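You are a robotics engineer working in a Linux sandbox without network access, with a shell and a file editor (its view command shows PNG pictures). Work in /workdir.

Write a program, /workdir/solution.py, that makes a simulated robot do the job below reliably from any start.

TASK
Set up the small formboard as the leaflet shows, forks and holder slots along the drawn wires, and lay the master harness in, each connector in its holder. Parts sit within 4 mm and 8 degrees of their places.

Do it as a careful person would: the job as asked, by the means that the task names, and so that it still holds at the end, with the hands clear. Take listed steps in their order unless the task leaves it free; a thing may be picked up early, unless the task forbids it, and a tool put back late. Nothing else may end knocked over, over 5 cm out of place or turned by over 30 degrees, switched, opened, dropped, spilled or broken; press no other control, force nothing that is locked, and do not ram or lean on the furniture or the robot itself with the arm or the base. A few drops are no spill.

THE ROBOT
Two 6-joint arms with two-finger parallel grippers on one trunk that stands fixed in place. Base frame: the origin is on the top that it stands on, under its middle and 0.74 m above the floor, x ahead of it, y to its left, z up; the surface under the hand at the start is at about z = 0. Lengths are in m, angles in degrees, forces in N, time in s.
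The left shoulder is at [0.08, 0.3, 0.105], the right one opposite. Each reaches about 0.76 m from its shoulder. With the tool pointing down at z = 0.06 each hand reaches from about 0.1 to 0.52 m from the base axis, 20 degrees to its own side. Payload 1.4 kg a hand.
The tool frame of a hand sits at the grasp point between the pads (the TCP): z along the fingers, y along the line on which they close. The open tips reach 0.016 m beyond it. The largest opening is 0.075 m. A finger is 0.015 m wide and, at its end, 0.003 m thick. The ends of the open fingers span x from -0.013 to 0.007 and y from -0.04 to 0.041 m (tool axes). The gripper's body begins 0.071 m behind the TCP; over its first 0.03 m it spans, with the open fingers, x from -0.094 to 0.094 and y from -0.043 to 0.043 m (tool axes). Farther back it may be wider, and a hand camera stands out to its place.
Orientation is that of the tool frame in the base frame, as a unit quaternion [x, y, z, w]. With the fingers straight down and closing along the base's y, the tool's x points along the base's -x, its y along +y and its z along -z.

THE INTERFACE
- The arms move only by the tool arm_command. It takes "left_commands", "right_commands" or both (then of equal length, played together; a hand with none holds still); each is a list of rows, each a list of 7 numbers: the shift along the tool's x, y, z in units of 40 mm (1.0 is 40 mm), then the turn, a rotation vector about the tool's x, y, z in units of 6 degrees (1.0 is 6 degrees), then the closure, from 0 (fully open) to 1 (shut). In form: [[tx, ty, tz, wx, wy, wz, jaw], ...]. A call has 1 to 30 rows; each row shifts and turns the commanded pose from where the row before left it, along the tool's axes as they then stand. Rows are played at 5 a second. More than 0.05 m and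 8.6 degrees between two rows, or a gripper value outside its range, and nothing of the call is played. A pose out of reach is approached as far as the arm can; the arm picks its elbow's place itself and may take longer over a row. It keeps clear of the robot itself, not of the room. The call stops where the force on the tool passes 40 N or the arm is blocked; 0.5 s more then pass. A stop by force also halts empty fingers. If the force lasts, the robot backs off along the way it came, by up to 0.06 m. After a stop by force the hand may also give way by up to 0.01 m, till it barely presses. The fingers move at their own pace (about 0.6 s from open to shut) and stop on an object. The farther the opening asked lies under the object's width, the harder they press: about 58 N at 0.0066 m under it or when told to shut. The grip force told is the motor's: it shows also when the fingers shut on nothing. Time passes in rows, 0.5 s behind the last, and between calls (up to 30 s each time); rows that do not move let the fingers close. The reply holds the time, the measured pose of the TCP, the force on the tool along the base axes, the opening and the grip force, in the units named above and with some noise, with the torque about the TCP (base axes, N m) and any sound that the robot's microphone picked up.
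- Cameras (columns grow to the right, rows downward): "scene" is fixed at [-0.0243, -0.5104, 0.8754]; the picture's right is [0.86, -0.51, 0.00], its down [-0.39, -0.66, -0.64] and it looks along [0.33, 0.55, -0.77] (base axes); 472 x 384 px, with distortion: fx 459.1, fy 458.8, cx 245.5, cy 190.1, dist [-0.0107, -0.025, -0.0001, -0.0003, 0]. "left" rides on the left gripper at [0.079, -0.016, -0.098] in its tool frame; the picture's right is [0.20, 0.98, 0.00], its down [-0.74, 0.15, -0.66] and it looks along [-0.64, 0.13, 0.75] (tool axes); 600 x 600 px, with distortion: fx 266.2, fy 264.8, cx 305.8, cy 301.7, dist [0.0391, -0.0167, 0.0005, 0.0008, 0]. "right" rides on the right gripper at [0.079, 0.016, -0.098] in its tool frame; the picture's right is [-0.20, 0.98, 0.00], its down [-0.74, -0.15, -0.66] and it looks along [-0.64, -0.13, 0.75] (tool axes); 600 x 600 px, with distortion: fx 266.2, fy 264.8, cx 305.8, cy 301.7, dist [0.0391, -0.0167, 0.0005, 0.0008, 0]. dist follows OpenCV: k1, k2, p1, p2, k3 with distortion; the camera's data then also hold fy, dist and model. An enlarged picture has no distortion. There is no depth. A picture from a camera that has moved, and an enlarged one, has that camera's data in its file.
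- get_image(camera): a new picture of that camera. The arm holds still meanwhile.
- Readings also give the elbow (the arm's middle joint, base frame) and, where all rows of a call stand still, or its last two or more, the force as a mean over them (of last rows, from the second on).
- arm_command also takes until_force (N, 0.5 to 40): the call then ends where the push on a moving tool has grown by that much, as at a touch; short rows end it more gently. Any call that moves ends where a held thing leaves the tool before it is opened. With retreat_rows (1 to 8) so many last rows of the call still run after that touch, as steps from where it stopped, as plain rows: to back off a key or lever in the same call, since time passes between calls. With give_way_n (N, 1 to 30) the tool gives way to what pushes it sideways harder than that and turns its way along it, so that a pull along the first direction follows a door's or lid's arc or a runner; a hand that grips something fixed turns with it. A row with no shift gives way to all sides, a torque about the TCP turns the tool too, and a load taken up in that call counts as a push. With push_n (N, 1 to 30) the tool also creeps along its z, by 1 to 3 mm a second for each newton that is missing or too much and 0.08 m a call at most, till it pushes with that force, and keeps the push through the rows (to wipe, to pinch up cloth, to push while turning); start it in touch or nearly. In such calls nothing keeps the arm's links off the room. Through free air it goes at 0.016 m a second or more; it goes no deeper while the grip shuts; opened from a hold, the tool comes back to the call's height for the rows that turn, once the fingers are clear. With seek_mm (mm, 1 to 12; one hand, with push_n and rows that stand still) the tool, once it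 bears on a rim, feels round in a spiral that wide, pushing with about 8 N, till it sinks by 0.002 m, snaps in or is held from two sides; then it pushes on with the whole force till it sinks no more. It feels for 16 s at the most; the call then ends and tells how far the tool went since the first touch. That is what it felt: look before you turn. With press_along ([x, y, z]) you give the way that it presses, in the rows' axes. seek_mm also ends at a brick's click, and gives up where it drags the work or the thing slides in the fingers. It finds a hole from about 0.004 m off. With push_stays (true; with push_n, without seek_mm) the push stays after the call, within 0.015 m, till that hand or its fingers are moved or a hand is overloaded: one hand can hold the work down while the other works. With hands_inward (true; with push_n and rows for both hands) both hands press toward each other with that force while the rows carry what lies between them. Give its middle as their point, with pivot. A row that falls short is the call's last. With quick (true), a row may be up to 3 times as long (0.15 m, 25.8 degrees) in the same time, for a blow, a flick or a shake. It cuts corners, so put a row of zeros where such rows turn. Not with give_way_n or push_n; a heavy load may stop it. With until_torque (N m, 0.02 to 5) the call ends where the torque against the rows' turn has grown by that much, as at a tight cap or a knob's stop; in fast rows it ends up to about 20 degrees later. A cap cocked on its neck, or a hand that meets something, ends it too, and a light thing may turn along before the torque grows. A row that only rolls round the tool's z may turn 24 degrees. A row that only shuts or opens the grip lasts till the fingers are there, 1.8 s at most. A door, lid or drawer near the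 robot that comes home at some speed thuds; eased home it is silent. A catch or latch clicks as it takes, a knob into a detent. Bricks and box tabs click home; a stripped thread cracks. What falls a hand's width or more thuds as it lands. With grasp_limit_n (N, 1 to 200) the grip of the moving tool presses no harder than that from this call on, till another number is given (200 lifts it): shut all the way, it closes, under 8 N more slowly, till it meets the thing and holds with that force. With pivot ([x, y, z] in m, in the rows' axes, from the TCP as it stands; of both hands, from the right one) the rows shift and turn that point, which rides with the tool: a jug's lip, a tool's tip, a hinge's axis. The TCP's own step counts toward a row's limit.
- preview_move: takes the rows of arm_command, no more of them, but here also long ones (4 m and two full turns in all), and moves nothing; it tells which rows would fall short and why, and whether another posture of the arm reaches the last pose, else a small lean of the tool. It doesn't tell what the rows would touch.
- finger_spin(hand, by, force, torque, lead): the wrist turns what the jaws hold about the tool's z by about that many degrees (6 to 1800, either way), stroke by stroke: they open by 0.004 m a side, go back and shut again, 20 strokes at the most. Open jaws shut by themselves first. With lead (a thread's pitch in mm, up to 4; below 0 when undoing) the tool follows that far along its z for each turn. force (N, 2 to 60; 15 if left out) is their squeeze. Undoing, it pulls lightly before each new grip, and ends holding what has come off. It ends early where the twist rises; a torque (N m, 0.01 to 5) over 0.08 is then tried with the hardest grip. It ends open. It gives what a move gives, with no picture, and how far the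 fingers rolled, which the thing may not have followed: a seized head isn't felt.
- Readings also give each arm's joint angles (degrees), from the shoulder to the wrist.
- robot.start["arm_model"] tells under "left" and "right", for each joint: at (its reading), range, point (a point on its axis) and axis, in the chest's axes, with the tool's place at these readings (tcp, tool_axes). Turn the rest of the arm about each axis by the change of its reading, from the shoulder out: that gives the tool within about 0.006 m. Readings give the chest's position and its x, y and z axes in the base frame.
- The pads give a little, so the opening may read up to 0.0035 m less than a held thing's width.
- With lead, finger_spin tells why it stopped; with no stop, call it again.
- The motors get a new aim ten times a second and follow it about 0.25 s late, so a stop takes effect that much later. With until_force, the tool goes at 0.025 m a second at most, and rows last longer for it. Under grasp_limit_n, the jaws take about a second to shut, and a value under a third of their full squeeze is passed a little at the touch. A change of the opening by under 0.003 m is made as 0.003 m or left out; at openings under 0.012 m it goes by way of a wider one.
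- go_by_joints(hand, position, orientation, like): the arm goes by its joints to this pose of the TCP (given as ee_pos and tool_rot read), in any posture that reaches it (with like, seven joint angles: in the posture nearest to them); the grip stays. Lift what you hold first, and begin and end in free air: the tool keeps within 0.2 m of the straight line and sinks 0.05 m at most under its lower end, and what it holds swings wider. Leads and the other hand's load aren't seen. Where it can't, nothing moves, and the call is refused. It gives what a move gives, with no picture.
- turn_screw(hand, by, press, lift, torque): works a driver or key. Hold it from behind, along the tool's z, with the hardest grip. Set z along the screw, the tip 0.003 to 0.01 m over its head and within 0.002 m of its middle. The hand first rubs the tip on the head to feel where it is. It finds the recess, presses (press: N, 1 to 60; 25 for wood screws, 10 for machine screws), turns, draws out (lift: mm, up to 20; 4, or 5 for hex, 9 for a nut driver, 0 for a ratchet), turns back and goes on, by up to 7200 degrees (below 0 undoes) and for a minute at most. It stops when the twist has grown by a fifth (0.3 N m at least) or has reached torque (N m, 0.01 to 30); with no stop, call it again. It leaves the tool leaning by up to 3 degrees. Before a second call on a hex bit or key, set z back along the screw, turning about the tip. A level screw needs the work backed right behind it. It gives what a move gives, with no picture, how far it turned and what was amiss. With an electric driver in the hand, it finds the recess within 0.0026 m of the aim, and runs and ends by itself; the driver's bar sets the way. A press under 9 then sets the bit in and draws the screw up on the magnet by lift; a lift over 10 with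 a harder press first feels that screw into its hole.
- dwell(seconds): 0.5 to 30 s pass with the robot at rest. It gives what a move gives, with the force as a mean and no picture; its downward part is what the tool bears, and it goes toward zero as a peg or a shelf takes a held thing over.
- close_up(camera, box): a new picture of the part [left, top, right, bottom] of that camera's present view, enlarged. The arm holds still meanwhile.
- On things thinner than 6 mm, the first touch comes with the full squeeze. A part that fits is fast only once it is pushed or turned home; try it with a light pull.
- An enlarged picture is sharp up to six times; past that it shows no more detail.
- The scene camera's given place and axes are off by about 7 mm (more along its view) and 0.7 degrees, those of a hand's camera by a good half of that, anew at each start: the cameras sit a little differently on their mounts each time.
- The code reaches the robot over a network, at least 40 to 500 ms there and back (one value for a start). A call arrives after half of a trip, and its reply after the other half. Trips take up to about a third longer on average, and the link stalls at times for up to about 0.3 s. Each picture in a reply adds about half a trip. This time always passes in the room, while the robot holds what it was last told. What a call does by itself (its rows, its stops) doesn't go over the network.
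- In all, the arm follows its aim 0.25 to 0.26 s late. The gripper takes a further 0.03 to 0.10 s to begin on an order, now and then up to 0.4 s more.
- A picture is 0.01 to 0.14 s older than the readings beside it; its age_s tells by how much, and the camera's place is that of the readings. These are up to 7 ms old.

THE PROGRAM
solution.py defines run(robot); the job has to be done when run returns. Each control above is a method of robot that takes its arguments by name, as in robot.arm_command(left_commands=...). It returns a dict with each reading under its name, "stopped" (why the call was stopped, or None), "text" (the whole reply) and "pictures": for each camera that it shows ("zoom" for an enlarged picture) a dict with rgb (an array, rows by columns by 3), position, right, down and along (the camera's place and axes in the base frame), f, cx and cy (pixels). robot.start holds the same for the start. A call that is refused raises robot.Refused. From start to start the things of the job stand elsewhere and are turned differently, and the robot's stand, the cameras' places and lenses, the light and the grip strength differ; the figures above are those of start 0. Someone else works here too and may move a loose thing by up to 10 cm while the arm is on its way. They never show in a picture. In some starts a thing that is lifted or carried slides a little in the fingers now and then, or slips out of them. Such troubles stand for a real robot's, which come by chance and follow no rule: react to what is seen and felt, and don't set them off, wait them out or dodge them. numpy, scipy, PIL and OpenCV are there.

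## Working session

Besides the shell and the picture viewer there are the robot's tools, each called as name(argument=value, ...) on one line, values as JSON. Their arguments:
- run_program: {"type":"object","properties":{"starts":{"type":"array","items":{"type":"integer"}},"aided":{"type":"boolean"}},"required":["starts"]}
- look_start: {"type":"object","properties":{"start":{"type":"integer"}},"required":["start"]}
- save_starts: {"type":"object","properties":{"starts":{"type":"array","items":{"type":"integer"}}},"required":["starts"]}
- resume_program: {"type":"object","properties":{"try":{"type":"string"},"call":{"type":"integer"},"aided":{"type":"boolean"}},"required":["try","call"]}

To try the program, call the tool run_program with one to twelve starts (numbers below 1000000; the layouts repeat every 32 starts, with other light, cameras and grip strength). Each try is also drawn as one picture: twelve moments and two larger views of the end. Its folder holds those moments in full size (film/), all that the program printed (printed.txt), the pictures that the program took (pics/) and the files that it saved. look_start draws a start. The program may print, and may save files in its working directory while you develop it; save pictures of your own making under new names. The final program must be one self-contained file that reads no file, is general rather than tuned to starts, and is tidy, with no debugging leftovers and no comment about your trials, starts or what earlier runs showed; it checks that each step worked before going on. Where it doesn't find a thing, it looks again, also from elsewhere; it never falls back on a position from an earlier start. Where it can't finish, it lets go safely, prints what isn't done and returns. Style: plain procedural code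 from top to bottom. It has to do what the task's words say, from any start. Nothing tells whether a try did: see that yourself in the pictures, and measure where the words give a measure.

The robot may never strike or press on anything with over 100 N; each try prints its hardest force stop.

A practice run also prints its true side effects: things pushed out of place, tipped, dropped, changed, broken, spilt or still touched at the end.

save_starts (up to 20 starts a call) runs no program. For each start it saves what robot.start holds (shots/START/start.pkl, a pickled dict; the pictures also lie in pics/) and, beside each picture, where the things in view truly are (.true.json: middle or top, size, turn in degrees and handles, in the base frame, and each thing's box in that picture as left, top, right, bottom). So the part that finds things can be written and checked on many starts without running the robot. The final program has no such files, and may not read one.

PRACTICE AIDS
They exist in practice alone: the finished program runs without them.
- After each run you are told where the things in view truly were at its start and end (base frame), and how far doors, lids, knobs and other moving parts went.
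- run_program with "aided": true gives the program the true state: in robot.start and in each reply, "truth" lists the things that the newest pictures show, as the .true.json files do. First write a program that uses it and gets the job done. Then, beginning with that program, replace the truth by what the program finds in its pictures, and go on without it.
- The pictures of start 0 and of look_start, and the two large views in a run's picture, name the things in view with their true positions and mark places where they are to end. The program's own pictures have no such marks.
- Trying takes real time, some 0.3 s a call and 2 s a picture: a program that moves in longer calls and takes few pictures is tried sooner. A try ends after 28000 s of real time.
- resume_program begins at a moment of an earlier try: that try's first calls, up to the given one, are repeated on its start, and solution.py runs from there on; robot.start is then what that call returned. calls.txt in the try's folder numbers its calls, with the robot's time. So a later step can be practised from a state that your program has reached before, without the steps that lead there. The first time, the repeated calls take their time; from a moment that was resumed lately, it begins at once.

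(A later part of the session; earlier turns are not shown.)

View /workdir/dev/v/m.png

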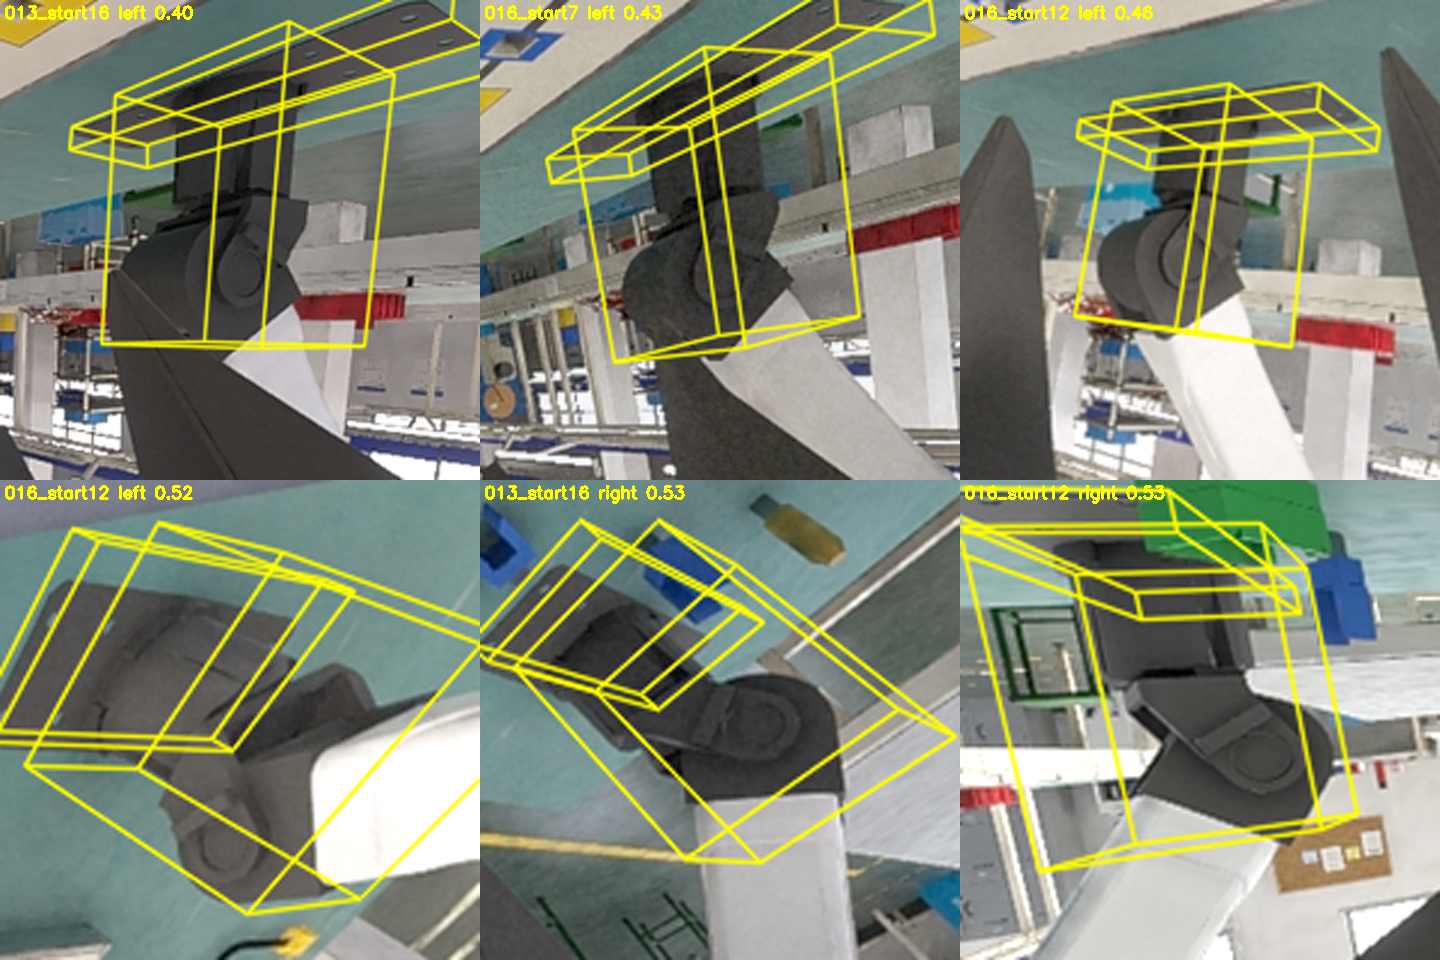

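```bash
cd /workdir/dev && wc -l src/*.py && cat src/01_head.py src/02_arm.py src/03_shapes.py
```

```text
   107 src/01_head.py
   101 src/02_arm.py
   205 src/03_shapes.py
   235 src/04_vision.py
   124 src/05_parts.py
   106 src/06_clear.py
   157 src/07_move.py
   163 src/08_calibrate.py
   207 src/09_survey.py
   221 src/10_inspect.py
   236 src/11_plan.py
   318 src/12_handle.py
   103 src/19_main.py
  2283 total
"""Set up the formboard as its leaflet shows and lay the master harness in.

Both arms first calibrate themselves on the drawing of the board. The hand cameras then find every
part by fitting its shape to the edges in the pictures. A planner picks grasps that clear everything
nearby, by way of a free hole where a part has to be stood up or passed to the other hand. Each part
is measured again in the fingers before it is put in, and looked at afterwards.

Lengths are in metres and angles in radians; tables of sizes are in millimetres. A pose is a 4 x 4
matrix, and a twist is a shift followed by a rotation vector.
"""
import itertools
from types import SimpleNamespace as Record

import cv2
import numpy as np
from scipy.ndimage import map_coordinates
from scipy.spatial import ConvexHull
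from scipy.spatial.transform import Rotation

MM = 0.001
DEG = np.pi / 180
X, Y, Z = 0, 1, 2
UP = np.array([0.0, 0.0, 1.0])


# ---------------------------------------------------------------- poses

def shift(x=0.0, y=0.0, z=0.0):
    x, y, z = np.broadcast_arrays(x, y, z)
    pose = np.tile(np.eye(4), x.shape + (1, 1))
    pose[..., 0, 3], pose[..., 1, 3], pose[..., 2, 3] = x, y, z
    return pose


def turn(axis, angle):
    i, j = (axis + 1) % 3, (axis + 2) % 3
    pose = np.tile(np.eye(4), np.shape(angle) + (1, 1))
    pose[..., i, i] = pose[..., j, j] = np.cos(angle)
    pose[..., j, i] = np.sin(angle)
    pose[..., i, j] = -np.sin(angle)
    return pose


def inverse(pose):
    result = np.array(pose, float)
    result[..., :3, :3] = np.swapaxes(pose[..., :3, :3], -1, -2)
    result[..., :3, 3] = -np.einsum("...ji,...j->...i", pose[..., :3, :3], pose[..., :3, 3])
    return result


def from_twist(twist):
    twist = np.array(twist, float)
    pose = shift(twist[..., 0], twist[..., 1], twist[..., 2])
    turns = Rotation.from_rotvec(twist[..., 3:].reshape(-1, 3)).as_matrix()
    pose[..., :3, :3] = turns.reshape(twist.shape[:-1] + (3, 3))
    return pose


def to_twist(pose):
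    turns = Rotation.from_matrix(pose[..., :3, :3].reshape(-1, 3, 3)).as_rotvec()
    return np.concatenate([pose[..., :3, 3], turns.reshape(pose.shape[:-2] + (3,))], -1)


def twist_map(pose):
    """The matrix that takes a small twist from the axes of this pose to the outer axes."""
    rotation = pose[:3, :3]
    return np.block([[rotation, np.cross(pose[:3, 3], rotation.T).T], [np.zeros((3, 3)), rotation]])


def carry(pose, points):
    return np.asarray(points) @ np.swapaxes(pose[..., :3, :3], -1, -2) + pose[..., None, :3, 3]


def carry_point(pose, point):
    return pose[..., :3, :3] @ np.asarray(point, float) + pose[..., :3, 3]


def length(vectors):
    return np.linalg.norm(vectors, axis=-1)


def unit(vectors):
    return vectors / np.maximum(length(vectors), 1e-12)[..., None]


def pose_gap(first, second):
    """The distance and the angle between two poses."""
    twist = to_twist(inverse(first) @ second)
    return length(twist[..., :3]), length(twist[..., 3:])


def heading(pose):
    return np.arctan2(pose[..., 1, 0], pose[..., 0, 0])


def spread(distance, angle):
    """The covariance of a pose that is uncertain by this distance and this angle."""
    return np.diag(np.concatenate([np.ones(3) * distance, np.ones(3) * angle]) ** 2)


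def grid(*axes):
    return np.stack(np.meshgrid(*axes, indexing="ij"), -1).reshape(-1, len(axes)).T


def points_along(start, end, step):
    count = max(1, int(round(length(np.subtract(end, start)) / step)))
    return start + np.outer((np.arange(count) + 0.5) / count, np.subtract(end, start))


# ---------------------------------------------------------------- the arms

SIDES = ("left", "right")
ARM_BASE = {"left": shift(0.06, 0.3, 0.105), "right": shift(0.06, -0.3, 0.105)}
SHOULDER, UPPER_ARM, FOREARM, WRIST, ELBOW_BEND = 0.02, 0.264, 0.2523, 0.0741, 13.76 * DEG
HAND = shift(0.0439, 0, 0.166)
JOINTS_LOW = np.array([-140, -84, 28, -85, -72, -114]) * DEG
JOINTS_HIGH = np.array([140, 114, 168, 85, 72, 114]) * DEG
FULL_OPENING = 0.075
PARKED = {"left": np.array([20, -35, 110, 80, 0, 0]) * DEG, "right": np.array([-20, -35, 110, 80, 0, 0]) * DEG}

# What calibration finds for an arm: joint offsets, twists of its base and its camera, and sag.
OFFSETS, BASE_TWIST, CAMERA_TWIST, SAG = slice(0, 6), slice(6, 12), slice(12, 18), slice(18, 22)
ERROR_SIZES = np.array([3 * DEG] * 6 + [0.03, 0.03, 0.01] + [1.2 * DEG, 1.2 * DEG, 3 * DEG]
                       + [5 * MM] * 3 + [0.5 * DEG] * 3 + [0.1 * DEG, 0.2 * DEG, 0.6 * DEG, 0.8 * DEG])
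NO_ERRORS = np.zeros(len(ERROR_SIZES))


def joint_errors(joints, errors):
    """How far the joints truly lie from their readings: an offset, and sag under gravity."""
    upper, fore, tool = np.moveaxis(np.cumsum(joints[..., 1:4], -1), -1, 0)
    wrist = 8.8 * np.sin(tool) * (WRIST + 0.06 * np.cos(joints[..., 4]))
    elbow = wrist + 17.7 * FOREARM * np.sin(fore - ELBOW_BEND)
    shoulder = elbow + 28.4 * UPPER_ARM * np.sin(upper)
    swing = 0.53 * np.sin(joints[..., 4]) * np.cos(tool)
    sag = errors[..., SAG] * np.stack([shoulder, elbow, wrist, swing], -1)
    return errors[..., OFFSETS] + np.pad(sag, [(0, 0)] * (sag.ndim - 1) + [(1, 1)])


def link_poses(side, joints, errors):
    """The poses of the upper arm, the forearm, the wrist and the tool."""
    q = np.moveaxis(joints + joint_errors(joints, errors), -1, 0)
    base = ARM_BASE[side] @ from_twist(errors[..., BASE_TWIST])
    upper = base @ turn(Z, q[0]) @ shift(SHOULDER) @ turn(Y, q[1])
    fore = upper @ shift(z=UPPER_ARM) @ turn(Y, q[2] - ELBOW_BEND)
    wrist = fore @ shift(z=FOREARM) @ turn(Y, q[3] + ELBOW_BEND)
    return upper, fore, wrist, wrist @ shift(z=WRIST) @ turn(X, q[4]) @ turn(Z, q[5]) @ HAND


def tool_pose(side, joints, errors):
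    return link_poses(side, joints, errors)[-1]


def solve_joints(side, tool, errors):
    """The joint readings that bring the tool to this pose; NaN where it is too far."""
    hand = inverse(ARM_BASE[side] @ from_twist(errors[BASE_TWIST])) @ tool @ inverse(HAND)
    x, y, z = np.moveaxis(hand[..., :3, 3], -1, 0)
    yaw = np.arctan2(y, x)
    local = turn(Z, -yaw) @ hand
    pitch = np.arctan2(local[..., 0, 2], local[..., 2, 2]) % (2 * np.pi)
    out, up = np.hypot(x, y) - SHOULDER - WRIST * np.sin(pitch), z - WRIST * np.cos(pitch)
    cosine = (out ** 2 + up ** 2 - UPPER_ARM ** 2 - FOREARM ** 2) / (2 * UPPER_ARM * FOREARM)
    elbow = np.arccos(np.where(np.abs(cosine) <= 1, cosine, np.nan))
    upper = np.arctan2(out, up) - np.arctan2(FOREARM * np.sin(elbow), UPPER_ARM + FOREARM * np.cos(elbow))
    joints = np.stack([yaw, upper, elbow + ELBOW_BEND, pitch - upper - elbow - ELBOW_BEND,
                       np.arcsin(np.clip(-local[..., 1, 2], -1, 1)),
                       np.arctan2(local[..., 1, 0], local[..., 1, 1])], -1)
    return joints - joint_errors(joints - errors[OFFSETS], errors)


def joint_room(joints):
    """The angle left to the nearest end of a joint's range, the elbow's counting less; below zero where out of reach."""
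    room = np.minimum((joints - JOINTS_LOW) * [1, 1, 0.35, 1, 1, 1], JOINTS_HIGH - joints).min(-1)
    return np.nan_to_num(room, nan=-1.0)


def read_tool(reply, side):
    pose = shift(*reply[side + "_ee_pos"])
    pose[:3, :3] = Rotation.from_quat(reply[side + "_tool_rot"]).as_matrix()
    return pose


def read_camera(picture):
    pose = shift(*picture["position"])
    axes = np.column_stack([picture["right"], picture["down"], picture["along"]])
    pose[:3, :3] = Rotation.from_matrix(axes).as_matrix()
    return pose


def new_arm(start, side):
    picture = start["pictures"][side]
    return Record(side=side, errors=NO_ERRORS.copy(), opening=start[side + "_width"], load=None,
                  mount=inverse(read_tool(start, side)) @ read_camera(picture),
                  joints=solve_joints(side, read_tool(start, side), NO_ERRORS),
                  lens=Record(f=picture["f"], centre=np.array([picture["cx"], picture["cy"]]),
                              size=picture["rgb"].shape[0]),
                  doubt=np.diag(ERROR_SIZES ** 2), gain=None, calibrated=False, setbacks=[])


def tool_of(arm, joints=None):
    return tool_pose(arm.side, arm.joints if joints is None else joints, arm.errors)


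def mount_of(arm):
    return arm.mount @ from_twist(arm.errors[CAMERA_TWIST])


def joints_for(arm, tool):
    return solve_joints(arm.side, tool, arm.errors)


# ---------------------------------------------------------------- shapes

def loft(*levels):
    """The corners of a convex piece from level rectangles (z, x from, x to, y from, y to)."""
    return np.array([(x, y, z) for z, x0, x1, y0, y1 in levels for x in (x0, x1) for y in (y0, y1)]) * MM


def lathe(*levels):
    """The corners of a convex round piece from level circles (z, radius)."""
    angles = np.arange(24) * 15 * DEG
    return np.array([(r * np.cos(a), r * np.sin(a), z) for z, r in levels for a in angles]) * MM


def bevelled(x, y, z, bevel=0.7):
    """The corners of a block with bevelled edges that stands on the origin, from its half sides and its height."""
    u, v = x - bevel, y - bevel
    return loft((0, -u, u, -v, v), (z, -u, u, -v, v),
                *[(height, *sides) for height in (bevel, z - bevel) for sides in ((-x, x, -v, v), (-u, u, -y, y))])


def mirrored(piece):
    return [piece, piece * [1, -1, 1]]


def piece_planes(pieces):
    """The bounding planes of convex pieces, padded to one array."""
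    planes = [np.unique(ConvexHull(piece).equations.round(7), axis=0) for piece in pieces]
    most = max(len(rows) for rows in planes)
    return np.array([np.vstack([rows] + [rows[:1]] * (most - len(rows))) for rows in planes])


def height_over(points, planes):
    """About how far points lie outside convex pieces that are given by their planes; below zero inside."""
    parts = np.array_split(np.reshape(points, (-1, 3)), np.size(points) // 3000 + 1)
    heights = [(planes[..., :3] @ part.T + planes[..., 3:]).max(1).min(0) for part in parts]
    return np.concatenate(heights).reshape(np.shape(points)[:-1])


def solid(body, peg=(), step=1.2 * MM):
    """A shape made of convex pieces, with points along its edges and the two faces at each."""
    pieces = list(body) + list(peg)
    planes = piece_planes(pieces)
    rows = []
    for index, piece in enumerate(pieces):
        hull = ConvexHull(piece)
        for face, corner in itertools.product(range(len(hull.simplices)), range(3)):
            other = hull.neighbors[face, corner]
            normals = hull.equations[[face, other], :3]
            start, end = piece[np.delete(hull.simplices[face], corner)]
            if other > face and normals[0] @ normals[1] < 0.9995:
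                rows += [[*point, *unit(end - start), *normals.ravel(), index < len(body)]
                         for point in points_along(start, end, step)]
    rows = np.array(rows)
    points, along, first, second = (rows[:, i:i + 3] for i in (0, 3, 6, 9))
    covered = np.zeros(len(rows), bool)
    for normal, other in ((first, second), (second, first)):
        inward = -unit(other - normal * np.sum(normal * other, 1)[:, None])
        covered |= height_over(points + (0.05 * normal + 0.15 * inward) * MM, planes) < 0
    free = ~covered
    return Record(pieces=pieces, body=list(body), planes=planes, points=points[free], along=along[free],
                  first=first[free], second=second[free], signed=rows[free, 12] > 0)


def drawing(lines, step=2.5):
    """A flat shape from lines (x, y, x, y, signed) that are darker on their left where signed."""
    rows = []
    for x0, y0, x1, y1, signed in lines:
        start, end = np.array([x0, y0, 0.0]), np.array([x1, y1, 0.0])
        rows += [[*point * MM, *unit(end - start), signed] for point in points_along(start, end, step)]
    rows = np.array(rows)
    return Record(planes=None, points=rows[:, :3], along=rows[:, 3:6], signed=rows[:, 6] > 0)


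def frame_lines(x, y, half_x, half_y, signed=True, corner=1.0, dark_inside=True):
    lines = [(x - half_x + corner, y - half_y, x + half_x - corner, y - half_y),
             (x + half_x, y - half_y + corner, x + half_x, y + half_y - corner),
             (x + half_x - corner, y + half_y, x - half_x + corner, y + half_y),
             (x - half_x, y + half_y - corner, x - half_x, y - half_y + corner)]
    return [(line if dark_inside else line[2:] + line[:2]) + (signed,) for line in lines]


def stroke_lines(x0, y0, x1, y1, half_width):
    dx, dy = unit(np.array([y1 - y0, x0 - x1], float)) * half_width
    return [(x0 + dx, y0 + dy, x1 + dx, y1 + dy, True), (x1 - dx, y1 - dy, x0 - dx, y0 - dy, True)]


def box(pose, low, high):
    """An obstacle: a box between two corners (in mm) in the axes of a pose."""
    low, high = np.multiply(low, MM), np.multiply(high, MM)
    return Record(pose=pose @ shift(*(low + high) / 2), half=(high - low) / 2)


# The board, in its own axes: x along the trunk from white to orange, z up from its top.
# A place is (kind, x, y, the heading of the wire or of the holder's slot), in the leaflet's steps.
STEPS = [[("fork", -115, 0, 0), ("fork", -35, 0, 0), ("fork", 30, 0, 0), ("fork", 112, 0, 0)],
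         [("fork", -70, 38, 90), ("fork", -55, -70, 0), ("fork", 108, 70, 0)],
         [("post", 74, 56, 0), ("post", -14, -56, 0)],
         [("green", -70, 80, -90), ("red", 155, 70, 180), ("white", -160, 0, 0),
          ("orange", 160, 0, 180), ("yellow", -105, -70, 0)]]
PLACES = [place for step in STEPS for place in step]
HOLDERS = [place[0] for place in STEPS[3]]
HARNESS_PLACE = ("harness", 0, 0, 0)
SPARE_HOLES = [(-150, 70), (-10, 70), (70, -60), (140, -70)]
BOARD_TOP, BOARD_HALF = 26.0, (201.0, 121.0)
BLOCK_TOP, BLOCK_HALF = 21.4, (140.0, 88.0)
BLOCK_HOLES = [(x, y) for x in (-112, -56, 0, 56, 112) for y in (-58, 0, 58)]
LEAFLET_WIDTH, LEAFLET_HEIGHT, LEAFLET_DEPTH, LEAFLET_SLOPE = 420.0, 297.0, 193.0, 62 * DEG
HOLE_HALF, PEG_LENGTH = 6.2, 14.3


def board_drawing():
    lines = frame_lines(0, 0, 195, 115, dark_inside=False)
    for kind, x, y, angle in PLACES:
        if kind not in ("post", "white"):
            half = (8.95, 13.9) if kind == "fork" else (21.2, 19.2)
            lines += frame_lines(x, y, *(half[::-1] if angle % 180 else half))
    for start, end in [(-137, -126), (-104, -74), (-66, -46), (-24, -4), (4, 19), (41, 56), (64, 101), (123, 137)]:
        lines += stroke_lines(start, 0, end, 0, 3.3)
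    for branch in [(-70, 5, -70, 27), (-70, 49, -70, 57), (0, -5, 0, -46), (60, 5, 60, 46), (82, 70, 97, 70),
                   (119, 70, 132, 70), (-22, -70, -44, -70), (-66, -70, -82, -70)]:
        lines += stroke_lines(*branch, 2.62)
    return drawing(lines)


def block_drawing():
    lines = frame_lines(0, 0, *BLOCK_HALF, signed=False)
    for x, y in BLOCK_HOLES:
        lines += frame_lines(x, y, HOLE_HALF, HOLE_HALF, signed=False, corner=2.0)
    return drawing(lines, 2.0)


BOARD, BLOCK = board_drawing(), block_drawing()
LEAFLET = drawing([(210, 0, -210, 0, True), (-210, 0, -210, 120, True), (210, 120, 210, 0, True)], 4.0)

# The fingers, in tool axes: their far edge and their thickness from the tip back.
FINGER_Z = np.array([16.0, -11.0, -31.0, -43.0, -51.0, -66.0])
FINGER_BACK = np.array([-6.5, -31.5, -50.0, -70.0, -96.0, -96.0])
FINGER_THICK = np.array([3.0, 7.5, 16.8, 22.3, 26.0, 26.0])
FINGER_FRONT = 6.5


def finger_pieces(opening):
    inner = opening / 2 / MM
    levels = [(z, back, FINGER_FRONT, inner, inner + thick)
              for z, back, thick in zip(FINGER_Z, FINGER_BACK, FINGER_THICK)]
    return [piece for pair in zip(levels, levels[1:]) for piece in mirrored(loft(*pair))]


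def gripper_pieces(opening):
    reach = max(opening / 2 / MM + 26, 43)
    return finger_pieces(opening) + [loft((-63, -96, 8, -reach, reach), (-86, -96, 8, -43, 43)),
                                     loft((-86, -75, -13, -31, 31), (-190, -75, -13, -31, 31))]


def finger_boxes(tool, opening):
    """Boxes that stand for the fingers where they hide something, a little clear of what they hold."""
    inner = opening / 2 / MM + 1
    return [box(tool, (back, y, near), (FINGER_FRONT + 1, y + thick, far))
            for far, near, back, thick in zip(FINGER_Z, FINGER_Z[1:], FINGER_BACK[1:], FINGER_THICK[1:])
            for y in (inner, -inner - thick)]


def box_clearance(centres, radii, obstacles):
    """For each set of balls, how far it stays from the boxes (up to 30 mm; below zero inside)."""
    clearance = np.full(centres.shape[:-2], 0.03)
    centres = centres.astype(np.float32)
    low, high = (centres - radii[:, None]).min(-2) - 0.03, (centres + radii[:, None]).max(-2) + 0.03
    for obstacle in obstacles:
        middle, extent = obstacle.pose[:3, 3], np.abs(obstacle.pose[:3, :3]) @ obstacle.half
        near = np.all((middle + extent > low) & (middle - extent < high), -1)
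        if near.any():
            local = np.abs((centres[near] - np.float32(middle)) @ np.float32(obstacle.pose[:3, :3]))
            x, y, z = np.moveaxis(local - np.float32(obstacle.half), -1, 0)
            outside = np.sqrt(np.maximum(x, 0) ** 2 + np.maximum(y, 0) ** 2 + np.maximum(z, 0) ** 2)
            distance = outside + np.minimum(np.maximum(np.maximum(x, y), z), 0)
            clearance[near] = np.minimum(clearance[near], (distance - radii).min(-1))
    return clearance


def ball_row(start, end, radius, step):
    return [(*point, radius) for point in np.linspace(start, end, int(length(np.subtract(end, start)) / step) + 2)]


def finger_balls():
    """Balls (x, y, z, radius) that fill one finger whose inner face is at y = 0, and points on its edges."""
    balls, z = [], FINGER_Z[0] - 1.5
    while z > FINGER_Z[-1]:
        radius, back = np.interp(-z, -FINGER_Z, FINGER_THICK) / 2, np.interp(-z, -FINGER_Z, FINGER_BACK)
        step = max(4.0, 1.2 * radius)
        balls += ball_row((back + 1.4 * radius, radius, z), (FINGER_FRONT - radius, radius, z), radius, step)
        z -= step
    for face, edge in itertools.product((0, 1), (FINGER_BACK, np.full(6, FINGER_FRONT))):
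        corners = np.column_stack([edge, face * FINGER_THICK, FINGER_Z])
        balls += [ball for pair in zip(corners, corners[1:]) for ball in ball_row(*pair, 0.0, 8.0)]
    return np.unique(np.array(balls), axis=0) * MM


FINGER_BALLS = finger_balls()
LEAST_GAP, THIN = 3.5 * MM, 6 * MM


def both_fingers(opening):
    return np.vstack([(FINGER_BALLS + [0, opening / 2, 0, 0]) * [1, side, 1, 1] for side in (-1, 1)])
```

```bash
cd /workdir/dev && cat src/06_clear.py src/07_move.py
```

```text
# ---------------------------------------------------------------- keeping clear

ROBOT_BOXES = [box(np.eye(4), (-50, -50, 0), (50, 50, 42)), box(np.eye(4), (-36, -36, 0), (36, 36, 90)),
               box(shift(z=0.07) @ turn(Y, -20 * DEG), (-26, -26, 0), (26, 26, 700))]
GUARDED = [box(base, (-x, -y, -150), (x, y, top - 105))
           for base in ARM_BASE.values() for x, y, top in ((28, 104, 41), (22, 40, 143))]
TABLE = box(np.eye(4), (-2000, -2000, -100), (2000, 2000, 0))
ROOM = [box(np.eye(4), (745, -2000, 0), (900, 2000, 900)), box(np.eye(4), (-900, -900, 0), (900, -720, 900))]
PALM_BALLS = np.array([ball for y in (-34, -11, 11, 34) for ball in ball_row((-86, y, -77), (-2, y, -77), 15, 17)]
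                      + ball_row((-44, 0, -105), (-44, 0, -175), 35, 20) + [(-84, 0, -100, 24)]
                      + ball_row((-10, 0, -122), (65, 0, -117), 14, 12)) * MM
LINK_BALLS = [np.array(rows) * MM for rows in (
    ball_row((0, 0, 110), (0, 0, 264), 48, 40),
    ball_row((-30, 0, 50), (0, 0, 252), 46, 40),
    ball_row((0, 0, 0), (0, 0, 74), 42, 40) + ball_row((-30, 0, 35), (-70, 0, 72), 46, 30))]


def hand_balls(arm, tools, opening, load=None):
    """The balls of a hand and its load at each pose of the tool: their centres, their radii and which are fingers."""
    cube = np.array(list(itertools.product((-6, 6), (-6, 6), (-20, -7)))) * MM
    camera = np.column_stack([carry(arm.mount, cube), np.full(8, 6.5 * MM)])
    balls = np.vstack([FINGER_BALLS, FINGER_BALLS * [1, -1, 1, 1], PALM_BALLS, camera] + ([] if load is None else [load]))
    spreading = np.pad(np.repeat([0.5, -0.5], len(FINGER_BALLS)), (0, len(balls) - 2 * len(FINGER_BALLS)))
    apart = tools[:, :3, 1] * np.reshape(opening, (-1, 1))
    return carry(tools, balls[:, :3]) + spreading[:, None] * apart[:, None], balls[:, 3], spreading != 0


def guard_clearance(arm, joints, opening):
    """For each posture, how far the hand stays outside the zone that the robot itself keeps it out of."""
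    centres, radii, is_finger = hand_balls(arm, tool_pose(arm.side, joints, NO_ERRORS), opening)
    return box_clearance(centres, radii + np.where(is_finger, 19, 13) * MM, GUARDED)


def arm_clearance(arm, joints, obstacles, opening, load=None):
    """For each posture, how far the arm and what it carries (balls) stay from the boxes and from itself."""
    links = link_poses(arm.side, joints, arm.errors)
    centres, radii, is_finger = hand_balls(arm, links[3], opening, load)
    clearance = box_clearance(centres, radii, obstacles)
    limbs = np.concatenate([carry(link, balls[:, :3]) for link, balls in zip(links, LINK_BALLS)], -2)
    others = [obstacle for obstacle in obstacles if getattr(obstacle, "side", None) != arm.side]
    clearance = np.minimum(clearance, box_clearance(limbs, np.vstack(LINK_BALLS)[:, 3], others))
    outer = ~is_finger | (np.arange(len(radii)) % 8 == 0)
    for link, (low, high) in zip(links, [((-42, -42, 0), (42, 42, 264)), ((-55, -36, 0), (30, 36, 215))]):
        own = box_clearance(carry(inverse(link), centres[:, outer]), radii[outer], [box(np.eye(4), low, high)])
        clearance = np.minimum(clearance, own)
    return clearance


def base_boxes(arm):
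    base = ARM_BASE[arm.side] @ shift(*arm.errors[BASE_TWIST][:2], -0.105)
    boxes = [box(base, (-39, -103, 0), (39, 103, 16)), box(base, (-46, -50, 0), (56, 50, 145))]
    for obstacle in boxes:
        obstacle.side = arm.side
    return boxes


def arm_boxes(arm, joints):
    upper, fore, wrist, tool = link_poses(arm.side, joints, arm.errors)
    return [box(upper, (-55, -55, 0), (55, 55, 315)), box(fore, (-85, -50, -40), (50, 50, 300)),
            box(wrist, (-115, -50, -40), (50, 50, 120)), box(tool, (-105, -75, -170), (15, 75, 25)),
            box(tool, (0, -40, -140), (110, 40, -85))]


def plate_boxes(job):
    return [box(pose, (-half[0], -half[1], -top), (*half, 0))
            for pose, half, top in ((job.board, BOARD_HALF, BOARD_TOP), (job.block, BLOCK_HALF, BLOCK_TOP))
            if pose is not None]


def leaflet_boxes(job):
    """The leaflet and its stand; as long as it isn't found, all the room where it may be."""
    if job.leaflet is None:
        return [box(shift(0.48) @ turn(Y, 90 * DEG - LEAFLET_SLOPE), (0, -300, 0), (200, 600, 310))]
    half = LEAFLET_WIDTH / 2 + 3
    return [box(job.leaflet @ turn(X, LEAFLET_SLOPE), (-half, 0, -25), (half, LEAFLET_HEIGHT + 8, 3)),
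            box(job.leaflet, (-half, 0, 0), (half, LEAFLET_DEPTH + 3, 7)),
            box(job.leaflet, (-half + 20, 120, 0), (half - 20, LEAFLET_DEPTH + 3, 220))]


def standing_boxes(job, arm, once_parked=False):
    """What stands tall around an arm: the leaflet and the rest of the robot."""
    other = job.arms["left" if arm.side == "right" else "right"]
    return (ROBOT_BOXES + base_boxes(arm) + base_boxes(other) + leaflet_boxes(job)
            + arm_boxes(other, PARKED[other.side] if once_parked else other.joints))


def thing_boxes(things):
    return [box(thing.pose, low, high) for thing in things for low, high in KINDS[thing.kind].boxes]


def others_than(job, thing):
    return [other for other in job.things if other is not thing]


def obstacles_for(job, arm, thing=None):
    """All that an arm has to keep clear of while it handles a thing, with the other arm parked."""
    return [TABLE] + ROOM + standing_boxes(job, arm, True) + plate_boxes(job) + thing_boxes(others_than(job, thing))


def airspace_for(job, arm):
    """Obstacles for travel: the hand also keeps above anything that could stand on the table."""
    ceiling = 64 if arm.calibrated else 82
    tall = [thing for thing in job.things if thing.pose[2, 3] > 0.018]
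    return [box(np.eye(4), (-2000, -2000, -100), (2000, 2000, ceiling))] + ROOM + standing_boxes(job, arm) + thing_boxes(tall)


# ---------------------------------------------------------------- moving

TRAVEL_MARGIN = 5 * MM


def play(job, arm, rows, **options):
    """Play rows (twists of the tool) with the arm's present opening; return why it stopped, if it did."""
    closure = float(np.clip(1 - arm.opening / FULL_OPENING, 0, 1)) if arm.load is None else 1.0
    rows = [[*(row[:3] / 0.04).tolist(), *(row[3:] / (6 * DEG)).tolist(), closure] for row in np.array(rows)]
    for first in range(0, len(rows), 30):
        job.reply = job.robot.arm_command(**{arm.side + "_commands": rows[first:first + 30]}, **options)
        arm.joints = solve_joints(arm.side, read_tool(job.reply, arm.side), NO_ERRORS)
        if job.reply["stopped"]:
            return job.reply["stopped"]
    return None


def rows_through(arm, postures, speed):
    """Rows that lead along a dense list of postures, at a share of the top speed and with soft ends."""
    poses = tool_pose(arm.side, postures, NO_ERRORS)
    distance, angle = pose_gap(poses[:-1], poses[1:])
    effort = np.max([distance / 0.04, angle / (7 * DEG), np.abs(np.diff(postures, axis=0)).max(1) / (10 * DEG)], 0)
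    progress = np.concatenate([[0], np.cumsum(effort + 1e-9)])
    count = int(np.ceil(progress[-1] / speed + 1.0))
    pace = np.cumsum(np.minimum(1, np.minimum(np.arange(count) + 1, count - np.arange(count)) / 2))
    stops = np.concatenate([[0], pace / pace[-1] * progress[-1]])
    joints = np.column_stack([np.interp(stops, progress, column) for column in postures.T])
    poses = tool_pose(arm.side, joints, NO_ERRORS)
    return list(to_twist(inverse(poses[:-1]) @ poses[1:]))


def joint_line(*postures):
    legs = [np.linspace(a, b, int(np.abs(b - a).max() / (2 * DEG)) + 2)[1:] for a, b in zip(postures, postures[1:])]
    return np.vstack([postures[0]] + legs)


def straight_line(arm, goal, start=None):
    """The postures that take the tool straight to a pose."""
    start = tool_of(arm) if start is None else start
    twist = to_twist(inverse(start) @ goal)
    count = int(max(length(twist[:3]) / (4 * MM), length(twist[3:]) / (2 * DEG))) + 2
    return joints_for(arm, start @ from_twist(np.outer(np.linspace(0, 1, count), twist)))


def follow(job, arm, poses, speed=0.35, **options):
    """Take the tool along straight lines through poses; return why it stopped, if it did."""
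    path = np.vstack([arm.joints] + [straight_line(arm, goal, start)[1:] for start, goal in zip([None, *poses], poses)])
    if joint_room(path).min() < -3 * DEG:
        return "out of reach"
    return play(job, arm, rows_through(arm, path, speed) + [np.zeros(6)], **options)


def settle(job, arm, goal, tolerance=0.7 * MM):
    """Make up for what the soft joints have left between the tool and its goal; return what is left."""
    for _ in range(3):
        distance, angle = pose_gap(tool_of(arm), goal)
        is_bearing = job.reply[arm.side + "_force"][2] > 7 and tool_of(arm)[2, 3] > goal[2, 3]
        if distance + 0.04 * angle < tolerance + 0.3 * MM or is_bearing or follow(job, arm, [goal]):
            break
    return pose_gap(tool_of(arm), goal)[0]


def load_balls(arm):
    if arm.load is None:
        return None
    balls = KINDS[arm.load.kind].balls
    return np.column_stack([carry(arm.load.in_hand, balls[:, :3]), balls[:, 3]])


def find_path(job, arm, goal, obstacles):
    """Postures from the present one to the goal that keep clear, or come no nearer than the ends are."""
    def clearance(postures):
        return arm_clearance(arm, postures, obstacles, max(arm.opening, job.reply[arm.side + "_width"]), load_balls(arm))

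    def is_free(*corners):
        path = joint_line(*corners)
        from_start, from_goal = np.abs(path - arm.joints).max(1), np.abs(path - goal).max(1)
        needed = np.minimum(TRAVEL_MARGIN, np.minimum(ends[0] + 0.03 * from_start, ends[1] + 0.03 * from_goal) - MM)
        return all(np.all(clearance(path[part]) >= needed[part]) for part in (np.s_[2::4], np.s_[:]))

    def raised(joints):
        return [np.clip(joints + np.array([0, -lift, -lift * fold, lift * (1 + fold) / 2, 0, 0]) * DEG,
                        JOINTS_LOW, JOINTS_HIGH) for lift, fold in ((8, 0), (10, 1), (22, 0), (8, 3), (40, -0.4))]

    ends = clearance(np.array([arm.joints, goal]))
    if is_free(arm.joints, goal):
        return joint_line(arm.joints, goal)
    starts = [joints for joints in raised(arm.joints) if is_free(arm.joints, joints)] + [arm.joints]
    goals = [joints for joints in raised(goal) if is_free(joints, goal)] + [goal]
    for first, last in itertools.product(starts, goals):
        if is_free(first, last):
            return joint_line(arm.joints, first, last, goal)
    for attempt in range(300):
        first, last = starts[job.random.integers(len(starts))], goals[job.random.integers(len(goals))]
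        between = (first + last) / 2 + job.random.normal(0, (15 + attempt / 6) * DEG, 6)
        between = np.clip(between, JOINTS_LOW, JOINTS_HIGH)
        if 95 * DEG < between[1:4].sum() < 235 * DEG and is_free(first, between, last):
            return joint_line(arm.joints, first, between, last, goal)
    return None


def travel(job, arm, goal):
    """Go to a posture through free air; return whether the arm got there."""
    path = find_path(job, arm, goal, airspace_for(job, arm)) if joint_room(goal) > -3 * DEG else None
    if path is None:
        return False
    stopped = play(job, arm, rows_through(arm, path, 1.0 if arm.load is None else 0.7) + [np.zeros(6)] * 2)
    return not stopped and pose_gap(tool_of(arm), tool_of(arm, goal))[0] < 0.015


def set_opening(job, arm, opening, **options):
    arm.opening = opening
    play(job, arm, [np.zeros(6)] * 3, **options)
    return job.reply[arm.side + "_width"]


def park(job, arm):
    return np.abs(arm.joints - PARKED[arm.side]).max() < 5 * DEG or travel(job, arm, PARKED[arm.side])


def use_arm(job, arm):
    """Make room for an arm by parking the other one; return whether that worked."""
    return all(park(job, other) for other in job.arms.values() if other is not arm)


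# ---------------------------------------------------------------- choosing viewpoints

def viewpoints(job, arm, point, distances=(0.16, 0.3), count=1500):
    """Free postures from which the camera sees a point clear of the fingers, with the ways to the camera."""
    draw = job.random.uniform
    rays = unit(np.column_stack([draw(-0.45, 0.45, count), draw(-0.85, -0.3, count), np.ones(count)]))
    bearing = np.arctan2(*(point - ARM_BASE[arm.side][:3, 3])[1::-1])
    tools = (turn(Z, bearing + draw(-115, 115, count) * DEG) @ turn(Y, draw(120, 205, count) * DEG)
             @ turn(X, draw(-35, 35, count) * DEG))
    aims = carry(mount_of(arm), rays * draw(*distances, count)[:, None])
    tools[:, :3, 3] = point - np.einsum("nij,nj->ni", tools[:, :3, :3], aims)
    joints = joints_for(arm, tools)
    eyes = (tools @ mount_of(arm))[:, :3, 3]
    keep = (joint_room(joints) > 2 * DEG) & (unit(eyes - point)[:, 2] > 0.5)
    keep &= ~sight_blocked(eyes, point + 0.01 * UP, standing_boxes(job, arm))
    joints, eyes = joints[keep], eyes[keep]
    keep = arm_clearance(arm, joints, airspace_for(job, arm), arm.opening, load_balls(arm)) > TRAVEL_MARGIN + 3 * MM
    return joints[keep], eyes[keep] - point


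def joint_travel(arm, joints):
    return np.abs((joints - arm.joints) * [2, 2, 2, 1, 1, 1]).max(-1)


def go_to_best(job, arm, postures, costs):
    """Travel to the cheapest posture that can be reached; return its index, or None."""
    for index in np.argsort(costs)[:4]:
        if travel(job, arm, postures[index]):
            return index
    return None
```

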